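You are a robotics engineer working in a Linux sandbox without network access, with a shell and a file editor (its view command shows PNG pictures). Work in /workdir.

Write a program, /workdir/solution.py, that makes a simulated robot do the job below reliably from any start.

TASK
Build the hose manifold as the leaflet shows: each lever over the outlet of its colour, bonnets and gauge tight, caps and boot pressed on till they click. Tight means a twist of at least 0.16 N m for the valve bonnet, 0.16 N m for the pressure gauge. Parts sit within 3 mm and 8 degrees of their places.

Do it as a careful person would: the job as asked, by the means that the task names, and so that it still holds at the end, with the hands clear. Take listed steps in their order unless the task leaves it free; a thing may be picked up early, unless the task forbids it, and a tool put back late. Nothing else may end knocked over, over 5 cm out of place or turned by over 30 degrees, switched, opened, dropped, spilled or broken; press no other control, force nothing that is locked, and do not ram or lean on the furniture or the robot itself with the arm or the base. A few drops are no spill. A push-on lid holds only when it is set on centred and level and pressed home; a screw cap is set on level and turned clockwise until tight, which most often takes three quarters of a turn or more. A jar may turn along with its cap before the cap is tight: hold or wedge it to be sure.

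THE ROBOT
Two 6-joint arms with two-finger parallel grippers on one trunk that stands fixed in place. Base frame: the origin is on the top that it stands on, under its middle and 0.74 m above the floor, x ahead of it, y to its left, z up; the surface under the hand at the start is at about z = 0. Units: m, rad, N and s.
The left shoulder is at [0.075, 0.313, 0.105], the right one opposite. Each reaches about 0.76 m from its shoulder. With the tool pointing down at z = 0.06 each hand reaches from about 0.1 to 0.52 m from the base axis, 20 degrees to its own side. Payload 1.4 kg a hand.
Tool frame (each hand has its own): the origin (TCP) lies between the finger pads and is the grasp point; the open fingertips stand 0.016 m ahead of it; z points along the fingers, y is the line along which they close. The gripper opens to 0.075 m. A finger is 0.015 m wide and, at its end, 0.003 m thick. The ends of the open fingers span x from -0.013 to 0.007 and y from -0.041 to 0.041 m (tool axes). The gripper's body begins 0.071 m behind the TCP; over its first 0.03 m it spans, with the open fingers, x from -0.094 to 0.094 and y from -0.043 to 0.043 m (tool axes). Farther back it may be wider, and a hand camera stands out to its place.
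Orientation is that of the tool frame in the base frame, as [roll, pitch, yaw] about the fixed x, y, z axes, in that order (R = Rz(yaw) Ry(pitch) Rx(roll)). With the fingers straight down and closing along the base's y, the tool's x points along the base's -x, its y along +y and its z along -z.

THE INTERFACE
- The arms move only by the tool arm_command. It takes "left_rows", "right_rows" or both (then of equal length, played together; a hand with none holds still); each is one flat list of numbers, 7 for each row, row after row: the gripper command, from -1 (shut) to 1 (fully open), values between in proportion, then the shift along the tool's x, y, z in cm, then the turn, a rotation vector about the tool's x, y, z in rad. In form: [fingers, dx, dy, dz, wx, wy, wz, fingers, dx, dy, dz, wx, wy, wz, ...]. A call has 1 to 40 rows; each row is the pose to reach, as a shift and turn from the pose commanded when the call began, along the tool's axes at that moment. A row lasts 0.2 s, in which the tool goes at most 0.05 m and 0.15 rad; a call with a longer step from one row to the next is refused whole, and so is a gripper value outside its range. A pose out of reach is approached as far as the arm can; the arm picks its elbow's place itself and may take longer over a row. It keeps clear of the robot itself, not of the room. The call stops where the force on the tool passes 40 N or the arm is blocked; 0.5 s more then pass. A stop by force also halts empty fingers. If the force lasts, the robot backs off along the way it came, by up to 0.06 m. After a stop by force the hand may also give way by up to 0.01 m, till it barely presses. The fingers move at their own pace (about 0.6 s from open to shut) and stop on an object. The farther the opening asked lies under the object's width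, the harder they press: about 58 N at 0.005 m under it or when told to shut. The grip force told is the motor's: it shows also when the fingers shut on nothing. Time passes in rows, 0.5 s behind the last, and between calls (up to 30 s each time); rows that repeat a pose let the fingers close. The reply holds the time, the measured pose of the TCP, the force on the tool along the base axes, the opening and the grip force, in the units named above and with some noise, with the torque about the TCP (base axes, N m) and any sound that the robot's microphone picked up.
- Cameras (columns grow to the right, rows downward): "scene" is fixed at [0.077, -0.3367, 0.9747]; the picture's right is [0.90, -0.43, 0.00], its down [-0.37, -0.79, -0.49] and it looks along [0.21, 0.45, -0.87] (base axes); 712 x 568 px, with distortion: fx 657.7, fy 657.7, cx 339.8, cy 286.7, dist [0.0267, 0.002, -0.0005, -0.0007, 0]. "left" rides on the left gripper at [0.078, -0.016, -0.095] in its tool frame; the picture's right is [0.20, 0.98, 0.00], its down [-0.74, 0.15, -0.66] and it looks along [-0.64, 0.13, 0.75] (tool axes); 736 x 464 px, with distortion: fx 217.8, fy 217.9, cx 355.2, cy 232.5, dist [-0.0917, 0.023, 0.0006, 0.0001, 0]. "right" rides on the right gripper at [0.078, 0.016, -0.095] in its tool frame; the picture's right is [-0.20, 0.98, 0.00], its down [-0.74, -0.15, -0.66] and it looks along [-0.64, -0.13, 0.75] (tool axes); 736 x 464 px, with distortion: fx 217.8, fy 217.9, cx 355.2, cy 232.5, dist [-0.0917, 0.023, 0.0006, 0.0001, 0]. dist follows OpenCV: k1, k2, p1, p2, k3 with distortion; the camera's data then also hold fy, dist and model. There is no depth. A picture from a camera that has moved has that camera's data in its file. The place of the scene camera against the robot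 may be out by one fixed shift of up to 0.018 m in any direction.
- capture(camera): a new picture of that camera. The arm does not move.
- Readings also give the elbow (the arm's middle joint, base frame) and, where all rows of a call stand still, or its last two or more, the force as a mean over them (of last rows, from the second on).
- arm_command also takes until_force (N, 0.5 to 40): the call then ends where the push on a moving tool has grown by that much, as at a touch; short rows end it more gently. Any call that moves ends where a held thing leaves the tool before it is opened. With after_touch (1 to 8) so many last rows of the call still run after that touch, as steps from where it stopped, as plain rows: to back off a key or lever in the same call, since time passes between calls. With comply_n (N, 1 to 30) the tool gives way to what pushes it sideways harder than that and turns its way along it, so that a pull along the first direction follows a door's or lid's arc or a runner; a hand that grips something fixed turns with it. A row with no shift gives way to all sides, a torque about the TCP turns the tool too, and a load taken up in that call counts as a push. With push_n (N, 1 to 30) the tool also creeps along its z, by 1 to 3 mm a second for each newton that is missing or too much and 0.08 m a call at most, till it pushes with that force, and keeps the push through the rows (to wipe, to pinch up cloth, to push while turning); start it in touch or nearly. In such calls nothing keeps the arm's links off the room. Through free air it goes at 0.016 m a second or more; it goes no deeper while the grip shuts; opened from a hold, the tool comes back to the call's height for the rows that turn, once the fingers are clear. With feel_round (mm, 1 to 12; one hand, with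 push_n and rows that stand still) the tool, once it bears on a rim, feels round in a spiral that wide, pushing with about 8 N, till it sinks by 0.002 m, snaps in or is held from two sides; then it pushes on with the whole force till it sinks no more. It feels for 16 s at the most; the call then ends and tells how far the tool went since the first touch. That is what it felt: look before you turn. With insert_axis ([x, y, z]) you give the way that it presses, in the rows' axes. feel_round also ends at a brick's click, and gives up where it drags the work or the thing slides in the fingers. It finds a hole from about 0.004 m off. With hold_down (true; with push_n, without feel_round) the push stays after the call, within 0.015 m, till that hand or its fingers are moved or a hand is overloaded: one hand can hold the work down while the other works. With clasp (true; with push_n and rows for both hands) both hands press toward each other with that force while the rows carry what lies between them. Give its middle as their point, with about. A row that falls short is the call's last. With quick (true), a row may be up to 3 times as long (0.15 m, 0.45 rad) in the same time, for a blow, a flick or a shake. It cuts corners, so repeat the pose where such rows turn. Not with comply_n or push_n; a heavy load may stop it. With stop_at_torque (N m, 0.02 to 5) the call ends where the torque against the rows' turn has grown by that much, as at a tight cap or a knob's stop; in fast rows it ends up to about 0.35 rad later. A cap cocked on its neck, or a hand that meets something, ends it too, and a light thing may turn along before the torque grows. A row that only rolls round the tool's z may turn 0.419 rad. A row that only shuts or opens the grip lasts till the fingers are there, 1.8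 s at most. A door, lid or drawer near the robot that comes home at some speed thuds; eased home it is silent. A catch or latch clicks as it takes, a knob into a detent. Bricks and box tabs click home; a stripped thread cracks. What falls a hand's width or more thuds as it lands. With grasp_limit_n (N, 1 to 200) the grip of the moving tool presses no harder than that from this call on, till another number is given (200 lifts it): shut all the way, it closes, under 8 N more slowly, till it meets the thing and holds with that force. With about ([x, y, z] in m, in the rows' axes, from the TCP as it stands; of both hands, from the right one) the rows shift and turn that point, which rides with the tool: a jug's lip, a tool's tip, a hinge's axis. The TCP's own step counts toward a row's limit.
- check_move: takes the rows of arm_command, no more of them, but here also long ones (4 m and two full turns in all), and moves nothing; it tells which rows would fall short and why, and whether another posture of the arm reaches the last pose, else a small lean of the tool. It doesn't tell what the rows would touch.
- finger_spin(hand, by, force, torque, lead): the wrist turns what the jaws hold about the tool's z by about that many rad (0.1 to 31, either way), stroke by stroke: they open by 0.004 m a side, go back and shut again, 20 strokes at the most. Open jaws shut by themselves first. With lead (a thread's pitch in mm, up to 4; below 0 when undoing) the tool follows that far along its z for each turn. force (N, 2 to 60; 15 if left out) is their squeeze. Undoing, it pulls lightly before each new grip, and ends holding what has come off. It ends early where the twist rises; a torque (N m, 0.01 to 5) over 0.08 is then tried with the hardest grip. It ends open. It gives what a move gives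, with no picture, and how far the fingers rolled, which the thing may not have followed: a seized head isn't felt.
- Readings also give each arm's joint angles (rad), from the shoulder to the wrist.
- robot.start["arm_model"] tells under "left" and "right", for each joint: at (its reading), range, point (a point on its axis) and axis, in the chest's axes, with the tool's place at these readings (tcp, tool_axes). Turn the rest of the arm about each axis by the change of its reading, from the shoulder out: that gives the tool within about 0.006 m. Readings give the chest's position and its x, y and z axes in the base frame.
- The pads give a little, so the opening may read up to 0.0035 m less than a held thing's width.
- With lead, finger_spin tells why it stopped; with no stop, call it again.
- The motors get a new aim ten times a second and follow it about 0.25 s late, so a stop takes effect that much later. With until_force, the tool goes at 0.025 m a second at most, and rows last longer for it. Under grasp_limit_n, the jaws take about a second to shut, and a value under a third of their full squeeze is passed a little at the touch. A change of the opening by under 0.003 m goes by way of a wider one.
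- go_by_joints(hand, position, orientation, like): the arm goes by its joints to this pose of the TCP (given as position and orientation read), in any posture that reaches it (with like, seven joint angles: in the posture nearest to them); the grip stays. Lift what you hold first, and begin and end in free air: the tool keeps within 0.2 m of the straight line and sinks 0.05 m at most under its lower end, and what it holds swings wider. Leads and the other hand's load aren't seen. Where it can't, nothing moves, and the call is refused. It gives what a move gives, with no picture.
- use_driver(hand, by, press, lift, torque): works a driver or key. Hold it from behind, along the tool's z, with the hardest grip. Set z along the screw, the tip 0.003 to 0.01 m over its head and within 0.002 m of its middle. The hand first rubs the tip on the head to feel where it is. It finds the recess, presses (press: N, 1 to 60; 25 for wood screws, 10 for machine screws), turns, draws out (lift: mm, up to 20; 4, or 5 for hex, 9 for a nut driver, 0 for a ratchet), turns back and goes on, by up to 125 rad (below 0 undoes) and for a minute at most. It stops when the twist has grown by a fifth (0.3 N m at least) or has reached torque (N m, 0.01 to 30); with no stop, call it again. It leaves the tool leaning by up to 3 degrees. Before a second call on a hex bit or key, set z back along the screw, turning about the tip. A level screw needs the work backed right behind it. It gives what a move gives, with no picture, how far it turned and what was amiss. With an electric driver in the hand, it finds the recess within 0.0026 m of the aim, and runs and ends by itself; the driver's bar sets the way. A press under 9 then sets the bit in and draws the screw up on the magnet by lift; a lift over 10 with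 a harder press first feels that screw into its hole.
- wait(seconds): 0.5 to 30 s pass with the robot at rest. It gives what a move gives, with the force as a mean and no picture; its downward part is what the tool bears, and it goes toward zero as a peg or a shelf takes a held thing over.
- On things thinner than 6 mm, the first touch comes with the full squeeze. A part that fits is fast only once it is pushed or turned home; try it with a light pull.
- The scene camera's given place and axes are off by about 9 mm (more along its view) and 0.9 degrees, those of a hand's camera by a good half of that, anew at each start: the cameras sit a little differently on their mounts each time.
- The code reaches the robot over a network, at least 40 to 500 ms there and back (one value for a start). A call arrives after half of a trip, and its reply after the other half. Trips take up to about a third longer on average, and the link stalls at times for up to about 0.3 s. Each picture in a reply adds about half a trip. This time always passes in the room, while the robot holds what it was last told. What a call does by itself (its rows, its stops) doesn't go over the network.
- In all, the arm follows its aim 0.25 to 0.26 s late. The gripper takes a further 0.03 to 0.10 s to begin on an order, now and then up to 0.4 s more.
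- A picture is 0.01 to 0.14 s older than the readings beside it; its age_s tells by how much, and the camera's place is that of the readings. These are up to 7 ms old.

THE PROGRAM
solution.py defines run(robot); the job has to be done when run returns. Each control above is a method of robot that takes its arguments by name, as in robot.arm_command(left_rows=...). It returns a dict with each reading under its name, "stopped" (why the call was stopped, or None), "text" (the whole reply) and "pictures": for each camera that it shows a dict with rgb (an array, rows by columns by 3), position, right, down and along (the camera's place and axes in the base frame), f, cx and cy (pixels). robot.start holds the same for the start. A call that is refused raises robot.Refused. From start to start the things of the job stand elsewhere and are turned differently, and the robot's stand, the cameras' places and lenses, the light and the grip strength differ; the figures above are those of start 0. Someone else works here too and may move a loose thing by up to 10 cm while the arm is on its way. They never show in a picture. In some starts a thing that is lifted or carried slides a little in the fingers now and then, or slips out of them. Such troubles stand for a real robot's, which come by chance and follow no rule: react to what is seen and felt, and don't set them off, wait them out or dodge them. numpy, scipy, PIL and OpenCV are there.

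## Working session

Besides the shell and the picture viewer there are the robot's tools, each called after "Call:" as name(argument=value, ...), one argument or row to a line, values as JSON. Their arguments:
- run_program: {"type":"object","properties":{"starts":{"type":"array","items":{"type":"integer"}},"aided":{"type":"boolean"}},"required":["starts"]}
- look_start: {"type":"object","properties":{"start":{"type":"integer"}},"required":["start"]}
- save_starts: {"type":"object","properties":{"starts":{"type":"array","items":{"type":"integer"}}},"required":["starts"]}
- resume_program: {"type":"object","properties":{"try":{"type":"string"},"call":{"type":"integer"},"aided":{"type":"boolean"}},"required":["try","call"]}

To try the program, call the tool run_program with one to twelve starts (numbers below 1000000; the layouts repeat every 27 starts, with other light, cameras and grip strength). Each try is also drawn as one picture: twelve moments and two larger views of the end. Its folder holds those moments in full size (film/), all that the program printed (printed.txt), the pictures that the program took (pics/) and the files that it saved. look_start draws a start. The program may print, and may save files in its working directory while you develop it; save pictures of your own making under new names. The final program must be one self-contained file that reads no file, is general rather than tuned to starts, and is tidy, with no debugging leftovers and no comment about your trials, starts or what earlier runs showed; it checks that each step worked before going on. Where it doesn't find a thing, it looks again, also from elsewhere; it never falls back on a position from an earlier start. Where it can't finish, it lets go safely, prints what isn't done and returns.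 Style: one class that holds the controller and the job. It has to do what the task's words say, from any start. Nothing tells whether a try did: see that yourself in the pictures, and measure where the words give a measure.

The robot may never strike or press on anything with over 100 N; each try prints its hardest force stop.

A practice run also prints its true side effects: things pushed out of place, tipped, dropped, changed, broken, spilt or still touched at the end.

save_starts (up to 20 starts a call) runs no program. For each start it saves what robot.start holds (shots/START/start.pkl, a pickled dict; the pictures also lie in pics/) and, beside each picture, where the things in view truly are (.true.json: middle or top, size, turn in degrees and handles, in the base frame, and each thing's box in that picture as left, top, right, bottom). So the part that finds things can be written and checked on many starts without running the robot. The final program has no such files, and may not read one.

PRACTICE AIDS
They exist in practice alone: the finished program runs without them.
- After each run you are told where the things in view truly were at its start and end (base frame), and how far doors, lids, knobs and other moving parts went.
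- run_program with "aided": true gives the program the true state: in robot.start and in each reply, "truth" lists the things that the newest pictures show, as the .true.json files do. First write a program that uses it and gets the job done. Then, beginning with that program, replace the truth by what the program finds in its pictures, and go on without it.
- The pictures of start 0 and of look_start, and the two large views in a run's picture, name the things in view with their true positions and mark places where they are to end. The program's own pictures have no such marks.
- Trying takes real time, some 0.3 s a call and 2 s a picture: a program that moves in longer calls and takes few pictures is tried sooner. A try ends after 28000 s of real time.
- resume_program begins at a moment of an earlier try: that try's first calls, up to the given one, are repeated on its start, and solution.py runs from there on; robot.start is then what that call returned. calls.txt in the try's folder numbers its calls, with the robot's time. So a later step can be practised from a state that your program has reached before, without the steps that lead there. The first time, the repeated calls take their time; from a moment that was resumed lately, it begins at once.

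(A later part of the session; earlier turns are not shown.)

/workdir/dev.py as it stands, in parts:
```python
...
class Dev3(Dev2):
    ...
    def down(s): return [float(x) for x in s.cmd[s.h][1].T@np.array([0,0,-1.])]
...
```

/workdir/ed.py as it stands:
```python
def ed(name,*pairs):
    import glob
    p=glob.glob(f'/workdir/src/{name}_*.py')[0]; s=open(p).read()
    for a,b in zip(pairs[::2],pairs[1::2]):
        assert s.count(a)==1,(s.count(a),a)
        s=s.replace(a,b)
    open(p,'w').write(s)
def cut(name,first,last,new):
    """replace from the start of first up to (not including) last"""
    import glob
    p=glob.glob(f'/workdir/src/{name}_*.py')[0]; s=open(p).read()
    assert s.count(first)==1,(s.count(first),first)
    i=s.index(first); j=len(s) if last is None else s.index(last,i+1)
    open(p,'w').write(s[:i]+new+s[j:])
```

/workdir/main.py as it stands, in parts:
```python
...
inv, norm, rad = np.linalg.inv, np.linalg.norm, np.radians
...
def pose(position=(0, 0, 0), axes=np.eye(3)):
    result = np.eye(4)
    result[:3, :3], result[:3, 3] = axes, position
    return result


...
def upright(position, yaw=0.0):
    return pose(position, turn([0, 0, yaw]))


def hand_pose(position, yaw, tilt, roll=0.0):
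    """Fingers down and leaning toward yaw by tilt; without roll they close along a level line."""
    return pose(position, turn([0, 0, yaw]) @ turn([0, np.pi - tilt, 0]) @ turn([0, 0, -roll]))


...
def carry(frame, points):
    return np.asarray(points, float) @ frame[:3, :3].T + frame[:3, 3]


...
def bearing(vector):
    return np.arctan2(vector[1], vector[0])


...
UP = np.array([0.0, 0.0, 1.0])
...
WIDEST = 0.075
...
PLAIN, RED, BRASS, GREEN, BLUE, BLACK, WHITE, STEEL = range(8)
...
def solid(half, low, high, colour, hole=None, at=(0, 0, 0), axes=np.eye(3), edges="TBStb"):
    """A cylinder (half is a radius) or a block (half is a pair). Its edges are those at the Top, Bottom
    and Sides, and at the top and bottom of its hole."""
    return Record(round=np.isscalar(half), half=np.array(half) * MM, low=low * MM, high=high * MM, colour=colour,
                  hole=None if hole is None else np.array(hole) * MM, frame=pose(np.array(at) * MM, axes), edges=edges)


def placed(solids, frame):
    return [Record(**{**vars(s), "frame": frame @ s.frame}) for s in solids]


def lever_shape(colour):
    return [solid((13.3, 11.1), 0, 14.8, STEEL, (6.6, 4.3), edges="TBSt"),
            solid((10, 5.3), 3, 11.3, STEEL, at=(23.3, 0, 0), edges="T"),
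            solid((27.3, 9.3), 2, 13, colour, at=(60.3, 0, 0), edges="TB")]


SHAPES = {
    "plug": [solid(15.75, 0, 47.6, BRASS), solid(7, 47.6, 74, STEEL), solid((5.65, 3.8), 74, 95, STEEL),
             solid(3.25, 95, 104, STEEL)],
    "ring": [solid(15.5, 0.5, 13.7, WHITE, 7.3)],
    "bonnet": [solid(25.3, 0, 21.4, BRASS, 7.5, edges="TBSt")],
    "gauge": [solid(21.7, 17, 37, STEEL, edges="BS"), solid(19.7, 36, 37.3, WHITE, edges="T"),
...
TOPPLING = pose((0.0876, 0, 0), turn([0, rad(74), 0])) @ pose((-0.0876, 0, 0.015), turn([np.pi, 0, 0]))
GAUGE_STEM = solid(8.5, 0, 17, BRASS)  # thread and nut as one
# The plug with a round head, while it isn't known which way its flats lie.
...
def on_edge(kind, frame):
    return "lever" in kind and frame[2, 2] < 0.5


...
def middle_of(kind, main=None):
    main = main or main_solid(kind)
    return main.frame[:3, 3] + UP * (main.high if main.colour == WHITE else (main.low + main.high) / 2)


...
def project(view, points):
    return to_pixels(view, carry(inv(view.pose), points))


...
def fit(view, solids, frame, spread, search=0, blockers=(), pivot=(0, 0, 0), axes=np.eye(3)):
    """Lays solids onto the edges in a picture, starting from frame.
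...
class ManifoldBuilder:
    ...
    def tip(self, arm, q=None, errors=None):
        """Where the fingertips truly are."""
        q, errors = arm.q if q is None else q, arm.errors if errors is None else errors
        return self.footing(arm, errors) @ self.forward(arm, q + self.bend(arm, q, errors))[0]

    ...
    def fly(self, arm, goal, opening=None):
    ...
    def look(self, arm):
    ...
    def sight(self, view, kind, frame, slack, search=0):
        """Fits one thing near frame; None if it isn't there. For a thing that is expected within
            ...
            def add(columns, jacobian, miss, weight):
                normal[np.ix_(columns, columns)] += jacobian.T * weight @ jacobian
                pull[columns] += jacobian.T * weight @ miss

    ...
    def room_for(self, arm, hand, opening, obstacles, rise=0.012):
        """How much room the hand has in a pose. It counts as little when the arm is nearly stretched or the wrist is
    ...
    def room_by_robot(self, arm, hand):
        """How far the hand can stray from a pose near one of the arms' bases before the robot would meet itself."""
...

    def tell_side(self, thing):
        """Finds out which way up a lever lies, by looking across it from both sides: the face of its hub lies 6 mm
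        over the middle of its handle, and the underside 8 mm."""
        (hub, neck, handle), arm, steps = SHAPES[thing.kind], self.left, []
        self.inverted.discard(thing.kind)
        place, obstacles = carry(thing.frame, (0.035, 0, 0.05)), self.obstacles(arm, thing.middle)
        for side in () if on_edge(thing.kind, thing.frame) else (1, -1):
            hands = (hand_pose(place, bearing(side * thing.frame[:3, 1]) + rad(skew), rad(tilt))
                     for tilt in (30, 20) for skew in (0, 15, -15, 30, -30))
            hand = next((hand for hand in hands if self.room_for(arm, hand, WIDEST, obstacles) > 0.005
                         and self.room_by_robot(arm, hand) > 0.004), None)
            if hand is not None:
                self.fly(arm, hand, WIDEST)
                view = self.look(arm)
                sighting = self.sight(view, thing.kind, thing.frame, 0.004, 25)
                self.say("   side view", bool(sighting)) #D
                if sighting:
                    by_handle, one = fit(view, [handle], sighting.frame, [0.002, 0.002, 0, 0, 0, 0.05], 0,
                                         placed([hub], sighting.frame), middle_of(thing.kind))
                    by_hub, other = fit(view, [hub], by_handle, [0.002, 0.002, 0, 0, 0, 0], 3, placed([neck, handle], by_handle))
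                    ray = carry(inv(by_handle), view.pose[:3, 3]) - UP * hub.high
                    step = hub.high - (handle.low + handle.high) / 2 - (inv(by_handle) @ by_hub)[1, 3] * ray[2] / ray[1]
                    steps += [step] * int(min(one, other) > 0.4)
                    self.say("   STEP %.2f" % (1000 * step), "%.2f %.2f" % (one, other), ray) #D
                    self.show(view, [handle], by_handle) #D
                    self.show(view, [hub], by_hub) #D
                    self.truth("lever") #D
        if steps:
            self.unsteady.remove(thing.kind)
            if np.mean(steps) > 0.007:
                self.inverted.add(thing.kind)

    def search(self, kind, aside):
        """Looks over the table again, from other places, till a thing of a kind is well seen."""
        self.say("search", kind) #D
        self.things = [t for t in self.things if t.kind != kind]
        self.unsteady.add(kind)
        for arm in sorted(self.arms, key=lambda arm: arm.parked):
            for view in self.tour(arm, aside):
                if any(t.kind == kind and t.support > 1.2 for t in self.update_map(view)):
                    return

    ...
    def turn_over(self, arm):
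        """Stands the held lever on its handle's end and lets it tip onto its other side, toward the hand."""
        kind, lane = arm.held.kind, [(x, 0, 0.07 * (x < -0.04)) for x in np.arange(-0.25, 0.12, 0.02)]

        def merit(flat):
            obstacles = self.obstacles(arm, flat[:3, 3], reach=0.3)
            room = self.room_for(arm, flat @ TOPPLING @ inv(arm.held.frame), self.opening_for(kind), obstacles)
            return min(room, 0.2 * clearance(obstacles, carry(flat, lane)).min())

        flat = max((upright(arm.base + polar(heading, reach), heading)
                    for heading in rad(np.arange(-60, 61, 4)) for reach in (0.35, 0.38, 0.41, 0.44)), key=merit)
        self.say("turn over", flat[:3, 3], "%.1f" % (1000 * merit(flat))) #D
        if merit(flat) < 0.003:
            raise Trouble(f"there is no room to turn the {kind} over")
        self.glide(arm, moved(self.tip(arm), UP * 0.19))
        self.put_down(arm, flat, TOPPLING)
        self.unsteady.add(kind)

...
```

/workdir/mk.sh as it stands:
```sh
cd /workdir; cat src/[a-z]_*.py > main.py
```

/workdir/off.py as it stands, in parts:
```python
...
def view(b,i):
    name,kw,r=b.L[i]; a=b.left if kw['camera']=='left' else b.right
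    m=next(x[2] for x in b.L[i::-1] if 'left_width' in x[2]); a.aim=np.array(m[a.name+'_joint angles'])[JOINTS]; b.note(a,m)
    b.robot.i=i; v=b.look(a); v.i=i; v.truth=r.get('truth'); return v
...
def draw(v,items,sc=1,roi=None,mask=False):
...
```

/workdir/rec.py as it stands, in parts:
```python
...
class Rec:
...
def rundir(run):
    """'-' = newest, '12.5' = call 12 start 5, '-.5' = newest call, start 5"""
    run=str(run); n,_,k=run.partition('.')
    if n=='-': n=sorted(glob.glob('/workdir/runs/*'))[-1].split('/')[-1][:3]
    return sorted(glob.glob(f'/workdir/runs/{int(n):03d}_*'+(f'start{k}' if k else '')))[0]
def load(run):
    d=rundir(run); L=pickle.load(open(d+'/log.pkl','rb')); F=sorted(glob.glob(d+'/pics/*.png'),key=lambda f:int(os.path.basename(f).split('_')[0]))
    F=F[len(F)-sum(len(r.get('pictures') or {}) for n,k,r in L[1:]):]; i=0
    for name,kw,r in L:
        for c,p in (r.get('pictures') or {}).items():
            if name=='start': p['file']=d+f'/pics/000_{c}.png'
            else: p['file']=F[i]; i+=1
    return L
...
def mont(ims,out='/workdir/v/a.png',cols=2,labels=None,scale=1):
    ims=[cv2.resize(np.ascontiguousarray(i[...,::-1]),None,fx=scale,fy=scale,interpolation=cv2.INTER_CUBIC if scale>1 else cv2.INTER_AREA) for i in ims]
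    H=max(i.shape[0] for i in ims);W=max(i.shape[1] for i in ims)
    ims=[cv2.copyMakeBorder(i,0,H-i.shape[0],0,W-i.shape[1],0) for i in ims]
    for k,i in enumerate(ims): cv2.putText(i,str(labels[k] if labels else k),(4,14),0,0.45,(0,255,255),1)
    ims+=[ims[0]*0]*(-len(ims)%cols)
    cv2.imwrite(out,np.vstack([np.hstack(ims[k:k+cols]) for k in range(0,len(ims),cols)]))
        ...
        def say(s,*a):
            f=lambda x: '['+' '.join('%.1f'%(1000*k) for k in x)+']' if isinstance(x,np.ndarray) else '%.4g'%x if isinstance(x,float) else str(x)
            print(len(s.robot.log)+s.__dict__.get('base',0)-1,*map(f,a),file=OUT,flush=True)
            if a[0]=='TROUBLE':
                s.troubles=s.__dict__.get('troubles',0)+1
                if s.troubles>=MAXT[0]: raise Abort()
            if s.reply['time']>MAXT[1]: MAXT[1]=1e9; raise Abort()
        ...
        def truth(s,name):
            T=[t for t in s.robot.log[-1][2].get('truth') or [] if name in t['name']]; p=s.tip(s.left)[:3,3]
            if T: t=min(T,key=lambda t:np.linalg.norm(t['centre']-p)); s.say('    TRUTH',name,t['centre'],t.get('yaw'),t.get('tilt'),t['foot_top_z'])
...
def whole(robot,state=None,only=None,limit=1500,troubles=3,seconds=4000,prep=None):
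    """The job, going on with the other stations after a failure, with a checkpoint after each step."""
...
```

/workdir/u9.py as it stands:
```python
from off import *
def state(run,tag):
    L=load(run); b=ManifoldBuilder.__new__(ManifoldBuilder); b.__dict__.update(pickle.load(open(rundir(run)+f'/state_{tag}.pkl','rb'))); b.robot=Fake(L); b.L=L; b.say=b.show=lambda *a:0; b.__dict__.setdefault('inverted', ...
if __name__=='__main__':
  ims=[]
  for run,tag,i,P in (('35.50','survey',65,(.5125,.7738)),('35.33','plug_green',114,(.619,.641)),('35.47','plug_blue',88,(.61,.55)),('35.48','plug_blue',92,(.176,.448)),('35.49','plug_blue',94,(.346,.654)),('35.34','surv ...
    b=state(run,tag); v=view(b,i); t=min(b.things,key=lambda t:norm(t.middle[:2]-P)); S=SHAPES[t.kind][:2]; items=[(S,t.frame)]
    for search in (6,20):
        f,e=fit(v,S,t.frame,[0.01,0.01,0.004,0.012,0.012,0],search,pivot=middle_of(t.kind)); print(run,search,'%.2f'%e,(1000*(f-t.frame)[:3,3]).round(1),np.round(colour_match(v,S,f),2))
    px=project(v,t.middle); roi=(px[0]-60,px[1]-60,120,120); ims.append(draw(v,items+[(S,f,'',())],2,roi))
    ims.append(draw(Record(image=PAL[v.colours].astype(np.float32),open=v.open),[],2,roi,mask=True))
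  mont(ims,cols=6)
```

View /workdir/v/a.png

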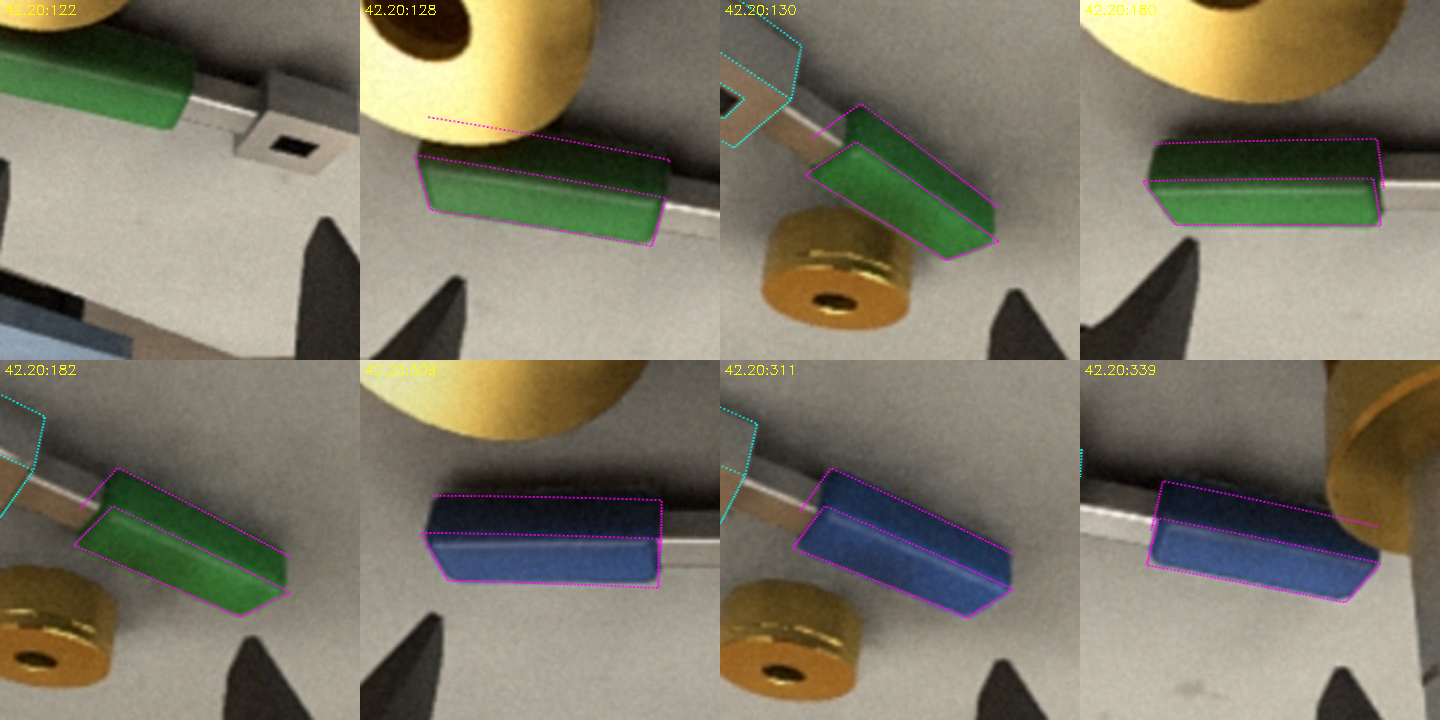

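```bash
cd /workdir; export OMP_NUM_THREADS=1 OPENBLAS_NUM_THREADS=1; sh mk.sh; cat > x4.py <<'E'
from u9 import *
D=[]
for k in (5,7,12,20):
    b=state(f'42.{k}','survey'); lines=open(rundir(f'42.{k}')+'/out.txt').read().split('\n'); kind=None
    for l in lines:
        if '=====' in l: kind=' '.join(l.split()[2:4])
        if 'side view' in l:
            i=int(l.split()[0]); v=view(b,i); p=b.tip(b.left)[:3,3]
            t=min((t for t in v.truth if 'lever' in t['name']),key=lambda t:norm(t['centre']-p))
            S=[s for s in (b.sight(v,kind,upright(np.array(t['centre'])*[1,1,0],rad(t['yaw']+a))@pose((-0.0375,0,0)),0.004,25) for a in (90,-90)) if s]
            if S:
                s=max(S,key=lambda s:s.score); v.colours=None; v.arm=None; D.append((k,i,kind,t['tilt'],v,s.frame))
pickle.dump(D,open('v/x4.pkl','wb')); print(len(D))
E
python3 x4.py; cat > x5.py <<'E'
from off import *
D=pickle.load(open('v/x4.pkl','rb'))
def step(v,kind,f,ref,hub,spread=0.05):
    eye=carry(inv(f),v.pose[:3,3]); R=ref(-np.sign(eye[1]))
    A,ea=fit(v,R,f,[0.002,0.002,0,0,0,spread],2,(),middle_of(kind))
    B,eb=fit(v,hub,A,[0.002,0.002,0,0,0,0],3,placed(SHAPES[kind][1:],A))
    ray=carry(inv(A),v.pose[:3,3])-UP*0.0148
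    return -1000*(inv(A)@B)[1,3]*ray[2]/ray[1],ea,eb,A,B,R
H=SHAPES['blue lever'][0]
far=lambda s,y=8.3,z=14.6:[solid((23,0.1),z-0.2,z,BLUE,at=(60.3,s*y,0),edges='T')]
V={'far/hub':(far,[H]),'far/top':(far,[solid((13.3,11.1),0,14.8,STEEL,(6.6,4.3),edges='Tt')]),'far/hole':(far,[solid((13.3,11.1),0,14.8,STEEL,(6.6,4.3),edges='t')]),
   'far+neck/top':(lambda s:far(s)+[solid((8,5.3),3,12,STEEL,at=(23.3,0,0),edges='T')],[solid((13.3,11.1),0,14.8,STEEL,(6.6,4.3),edges='Tt')])}
if __name__=='__main__':
  for n,(ref,hub) in V.items():
    R=[(t,)+step(v,kind,f,ref,hub)[:3] for k,i,kind,t,v,f in D]
    for up in (1,0):
        z=np.sort([r[1] for r in R if (r[0]<90)==up]); print(n,up,'%.2f %.2f'%(z.mean(),z.std()),*['%.1f'%x for x in z])
    print('   min scores',np.sort([r[2] for r in R])[:3].round(2),np.sort([r[3] for r in R])[:3].round(2))
E
python3 x5.py
```

```text
46
far/hub 1 -1.19 0.59 -2.3 -1.8 -1.7 -1.7 -1.7 -1.6 -1.6 -1.6 -1.5 -1.5 -1.5 -1.5 -1.4 -1.4 -1.3 -1.2 -1.1 -1.1 -1.0 -1.0 -0.8 -0.8 -0.6 -0.3 -0.2 -0.1 0.3
far/hub 0 0.59 0.92 -2.1 -1.9 0.2 0.6 0.7 0.7 0.8 0.8 0.8 0.8 0.9 0.9 0.9 1.1 1.2 1.2 1.2 1.3 1.3
   min scores [0.27 0.75 0.82] [0.32 0.34 0.39]
far/top 1 -1.51 0.64 -2.6 -2.2 -2.0 -2.0 -2.0 -2.0 -1.9 -1.9 -1.9 -1.8 -1.8 -1.7 -1.7 -1.7 -1.6 -1.6 -1.5 -1.5 -1.5 -1.4 -1.2 -1.2 -1.0 -0.9 -0.4 -0.2 0.5
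far/top 0 0.43 0.92 -2.3 -2.1 0.3 0.4 0.4 0.5 0.6 0.6 0.6 0.6 0.7 0.7 0.8 0.9 1.0 1.0 1.0 1.1 1.1
   min scores [0.27 0.75 0.82] [0.38 0.43 0.46]
far/hole 1 -1.28 0.51 -2.3 -1.9 -1.9 -1.8 -1.6 -1.6 -1.6 -1.5 -1.5 -1.4 -1.4 -1.4 -1.4 -1.3 -1.3 -1.2 -1.2 -1.2 -1.2 -1.1 -1.1 -1.1 -1.0 -0.9 -0.6 0.0 0.1
far/hole 0 0.60 0.88 -1.9 -1.9 0.4 0.7 0.7 0.8 0.8 0.8 0.8 0.8 0.8 0.9 1.0 1.0 1.0 1.1 1.1 1.2 1.3
   min scores [0.27 0.75 0.82] [0.36 0.37 0.38]
far+neck/top 1 -0.46 0.42 -1.6 -1.1 -1.0 -0.8 -0.8 -0.8 -0.7 -0.7 -0.6 -0.5 -0.5 -0.5 -0.4 -0.4 -0.4 -0.4 -0.4 -0.3 -0.3 -0.3 -0.3 -0.2 -0.2 -0.1 0.1 0.1 0.5
far+neck/top 0 0.93 0.26 0.3 0.6 0.7 0.8 0.8 0.8 0.8 0.9 0.9 0.9 0.9 0.9 1.0 1.1 1.1 1.2 1.2 1.3 1.5
   min scores [0.31 0.56 0.61] [0.45 0.46 0.46]
```

```bash
cd /workdir; export OMP_NUM_THREADS=1 OPENBLAS_NUM_THREADS=1; cat > x6.py <<'E'
from x5 import *
ref,hub=V['far/hole']; ims=[]; lab=[]
for k,i,kind,t,v,f in D:
    z,ea,eb,A,B,R=step(v,kind,f,ref,hub)
    if (t<90 and z>-0.7) or (t>90 and z<0.5) or z<-2:
        px=project(v,carry(f,(.035,0,.007))); ims.append(draw(v,[(R,A),(hub,B,'',())],2.4,(px[0]-100,px[1]-60,200,120))); lab.append('%d:%d t%d %.1f %.2f %.2f'%(k,i,t,z,ea,eb))
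mont(ims,cols=3,labels=lab)
E
python3 x6.py
```

```text
(no output)
```

View /workdir/v/a.png

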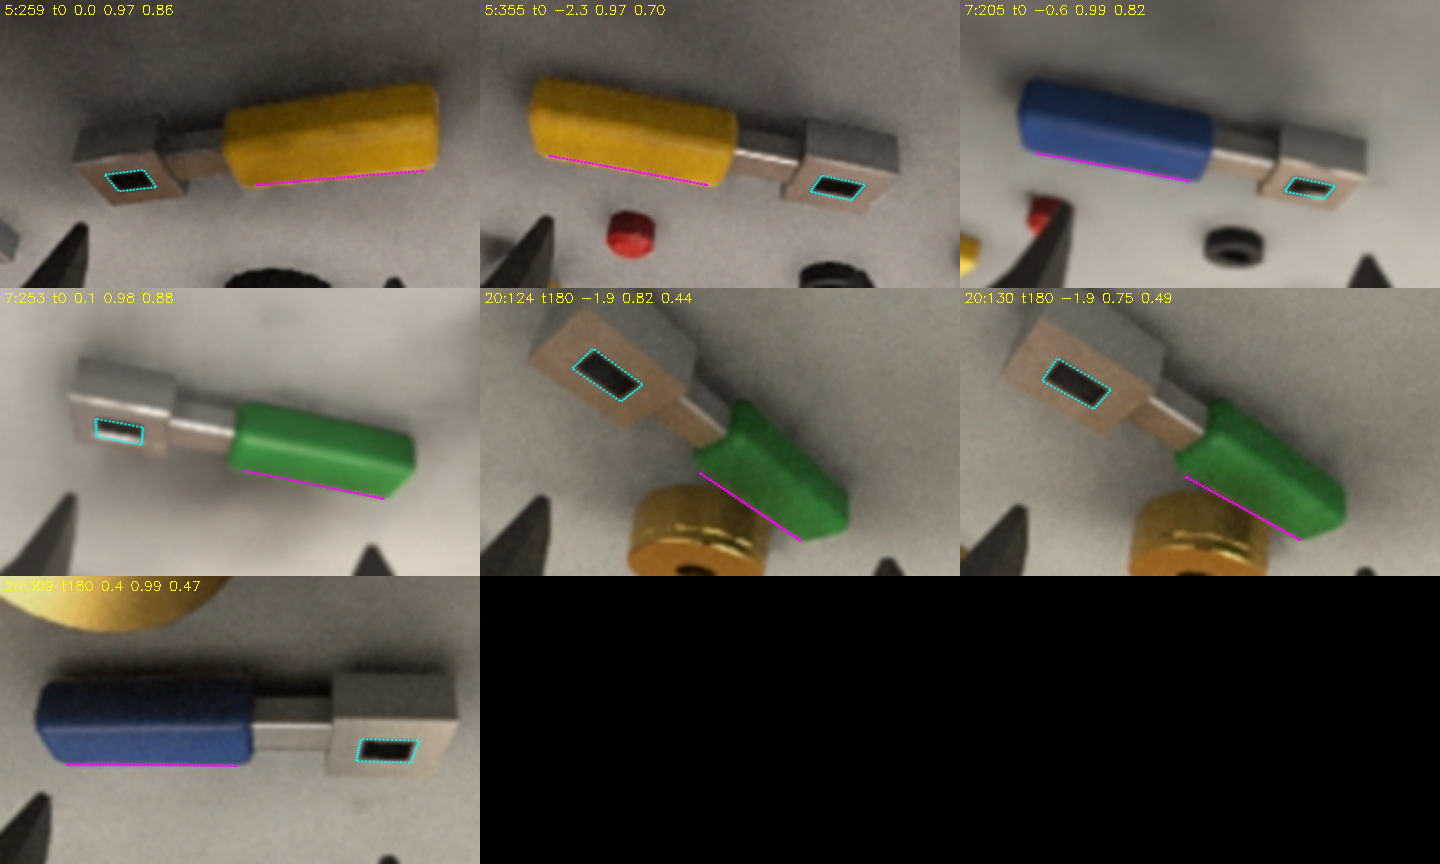

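```bash
cd /workdir; export OMP_NUM_THREADS=1 OPENBLAS_NUM_THREADS=1; cat > x7.py <<'E'
from x5 import *
V['whole/hub']=(lambda s:[SHAPES['blue lever'][2]],[H])
V['far2/hub']=(lambda s:[solid((23,0.1),14.4,14.6,BLUE,at=(60.3,s*8.3,0),edges='T'),solid((7,0.1),11.9,12.1,BLUE,at=(23.3,s*5,0),edges='T')],[H])
V['far2/top']=(V['far2/hub'][0],V['far/top'][1])
G=[]
for d in D:
    if G and G[-1][0][0]==d[0] and d[1]-G[-1][0][1]<=2: G[-1].append(d)
    else: G.append([d])
for n in V:
    out={0:[],1:[]}
    for g in G:
        R=[step(v,kind,f,*V[n])[:3] for k,i,kind,t,v,f in g]; z=[r[0] for r in R if r[1]>(0.88 if n in('far/hub','far/top','far/hole') else 0.35) and r[2]>.3]
        if z: out[g[0][3]<90].append((np.mean(z),len(z)))
    for up in (1,0): print(n,up,*['%.1f%s'%(x,'*'*(c==1)) for x,c in sorted(out[up])])
E
python3 x7.py
```

```text
far/hub 1 -2.0 -1.7 -1.6 -1.6 -1.5 -1.4* -1.3 -1.3 -1.1 -1.1 -0.9 -0.6 -0.6* -0.3* 0.3*
far/hub 0 0.7* 0.7 0.8* 0.9* 0.9 0.9 0.9 1.0 1.0 1.0
far/top 1 -2.3 -2.0 -1.9 -1.8 -1.8 -1.8 -1.7* -1.6* -1.6 -1.6 -1.3 -1.2 -1.0 -0.4* 0.5*
far/top 0 0.4* 0.6 0.6 0.7* 0.8 0.8 0.8 0.8 0.8* 0.9
far/hole 1 -2.0 -1.8 -1.6 -1.5 -1.4 -1.3 -1.3* -1.2 -1.2* -1.1 -1.1* -1.0 -1.0 -0.9 0.1*
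far/hole 0 0.7* 0.7 0.8* 0.8 0.9 0.9 1.0 1.0 1.0 1.0*
far+neck/top 1 -1.0 -0.8 -0.7 -0.7* -0.6* -0.5* -0.5 -0.4 -0.3 -0.3 -0.3 -0.2 -0.2 0.1* 0.1
far+neck/top 0 0.7 0.9 0.9 0.9 0.9 0.9* 1.0 1.0 1.0 1.0
whole/hub 1 -1.7* -1.6 -1.6* -1.6 -1.5 -1.4 -1.3 -1.3 -1.2 -1.2 -1.2 -1.2 -1.0* -0.9 -0.7*
whole/hub 0 -1.1* -0.9 0.1 0.3 0.4 0.5 0.6 0.6 0.7 0.8
far2/hub 1 -1.3 -1.3 -1.3 -1.3 -1.2* -0.9 -0.8 -0.8 -0.8 -0.6 -0.5 -0.5 -0.2* -0.0* 0.3*
far2/hub 0 0.2 0.4 0.4 0.4 0.5 0.5 0.6 0.7 0.8 1.5*
far2/top 1 -1.8 -1.6 -1.6* -1.6 -1.6 -1.5* -1.4* -1.0 -1.0 -1.0 -1.0 -0.9 -0.8 -0.7 0.1*
far2/top 0 0.0 0.0 0.3 0.3 0.3 0.4 0.4 0.6 0.7 1.1*
```

```bash
cd /workdir; export OMP_NUM_THREADS=1 OPENBLAS_NUM_THREADS=1; cat > x3.py <<'E'
from ed import *
cut('e','    def tell_side(self','    def search(self','''    def tell_side(self, thing):
        """Finds out which way up a lever lies, by looking across it from both sides. Against the far edge of its
        handle, the mouth of its hole lies 2 mm higher if it is upside down."""
        arm, obstacles, rises = self.left, self.obstacles(self.left, thing.middle), []
        self.inverted.discard(thing.kind)
        for side in () if on_edge(thing.kind, thing.frame) else (1, -1):
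            hands = (hand_pose(carry(thing.frame, (0.035, 0, 0.05)), bearing(side * thing.frame[:3, 1]) + rad(skew), rad(tilt))
                     for tilt in (30, 20) for skew in (0, 15, -15, 30, -30))
            hand = next((hand for hand in hands if self.room_for(arm, hand, WIDEST, obstacles) > 0.005
                         and self.room_by_robot(arm, hand) > 0.004), None)
            if hand is None:
                continue
            self.fly(arm, hand, WIDEST)
            view = self.look(arm)
            sighting = self.sight(view, thing.kind, thing.frame, 0.004, 25)
            self.say("   side view", bool(sighting)) #D
            if sighting:
                edge = solid((23, 0.1), 14.1, 14.3, PLAIN, at=(60.3, side * 8.3, 0), edges="T")
                by_edge, clear = fit(view, [edge], sighting.frame, [0.002, 0.002, 0, 0, 0, 0.05], 2, pivot=middle_of(thing.kind))
                by_hole, shown = fit(view, [LEVER_HOLE], by_edge, [0.002, 0.002, 0, 0, 0, 0], 3)
                ray = carry(inv(by_edge), view.pose[:3, 3]) - UP * LEVER_HOLE.high
                if clear > 0.88 and shown > 0.3:
                    rises.append(-(inv(by_edge) @ by_hole)[1, 3] * ray[2] / ray[1])
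                self.say("   STEP", np.array(rises), "%.2f %.2f" % (clear, shown)) #D
                self.truth("lever") #D
        if rises:
            self.unsteady.remove(thing.kind)
            if np.mean(rises) > 0:
                self.inverted.add(thing.kind)

''')
ed('b','''GAUGE_STEM = solid''','''LEVER_HOLE = Record(**{**vars(lever_shape(PLAIN)[0]), "edges": "t"})
GAUGE_STEM = solid''')
ed('e','rad(np.arange(-60, 61, 4))','rad(np.arange(-60, 46, 3))')
E
python3 x3.py; sh mk.sh; python3 - <<'E'
from rec import *
L=load('42.12')
for i in range(249,254): print(i,L[i][0],[k for k in L[i][1]],len(list(L[i][1].values())[0])//7 if L[i][0]=='arm_command' else '',L[i][2].get('stopped'),L[i][2].get('right_position'),[l for l in L[i][2]['text'].split('\n') if 'reach' in l or 'short' in l])
E
```

```text
249 check_move ['right_rows']  None None ["right hand would fall short: row 28 (row 28: the arm would meet the robot's body; short by 0.009 m and 0.0 rad; another posture of the arm reaches the last pose)"]
250 arm_command ['left_rows'] 19 None [0.2732, -0.4598, 0.1813] []
251 arm_command ['right_rows'] 40 None [0.0594, 0.1178, 0.1619] []
252 arm_command ['right_rows'] 5 None [0.0569, 0.138, 0.1176] ['right hand out of reach, approached as far as the arm can: row 3 (row 3: the arm would meet the other arm; short by 0.017 m and 0.035 rad)']
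253 arm_command ['left_rows'] 2 None [0.0571, 0.1373, 0.1164] []
```

```bash
cd /workdir; cat > solution.py <<'E'
import sys; sys.path.insert(0,'/workdir')
from main import *
import rec
def run(robot): rec.whole(robot, troubles=7, seconds=3600, limit=2500)
E
python3 -c "import main"; cat sum.sh
```

```text
#!/bin/sh
# sum.sh RUN [starts]: short account of each try
r=$(printf %03d $1); shift
for d in $(ls -d runs/${r}_start*); do k=${d#*start}; if [ -n "$1" ] && ! echo " $* " | grep -q " $k "; then continue; fi
echo "## $k ($((k%27))): $(grep -E "=====|TROUBLE|FAILED|CRASH|ABORT|END|Stopped|dragged|not seen|gone|search|no room|look2 failed|>>|swing" $d/out.txt | grep -vE "head pan|torque grew|heard: snap|left the tool" | sed -E 's/ +/ /g; s/ real=.*//; s/===== ([a-z]+ lever|[a-z]+) [a-z]+ t=([0-9]+)/\1@\2/; s/(green|yellow|blue) lever/lever/; s/dragged to.*/dragged/; s/stopped in row [0-9]+ //' | cut -c1-80 | tr '\n' ';')"; done
```

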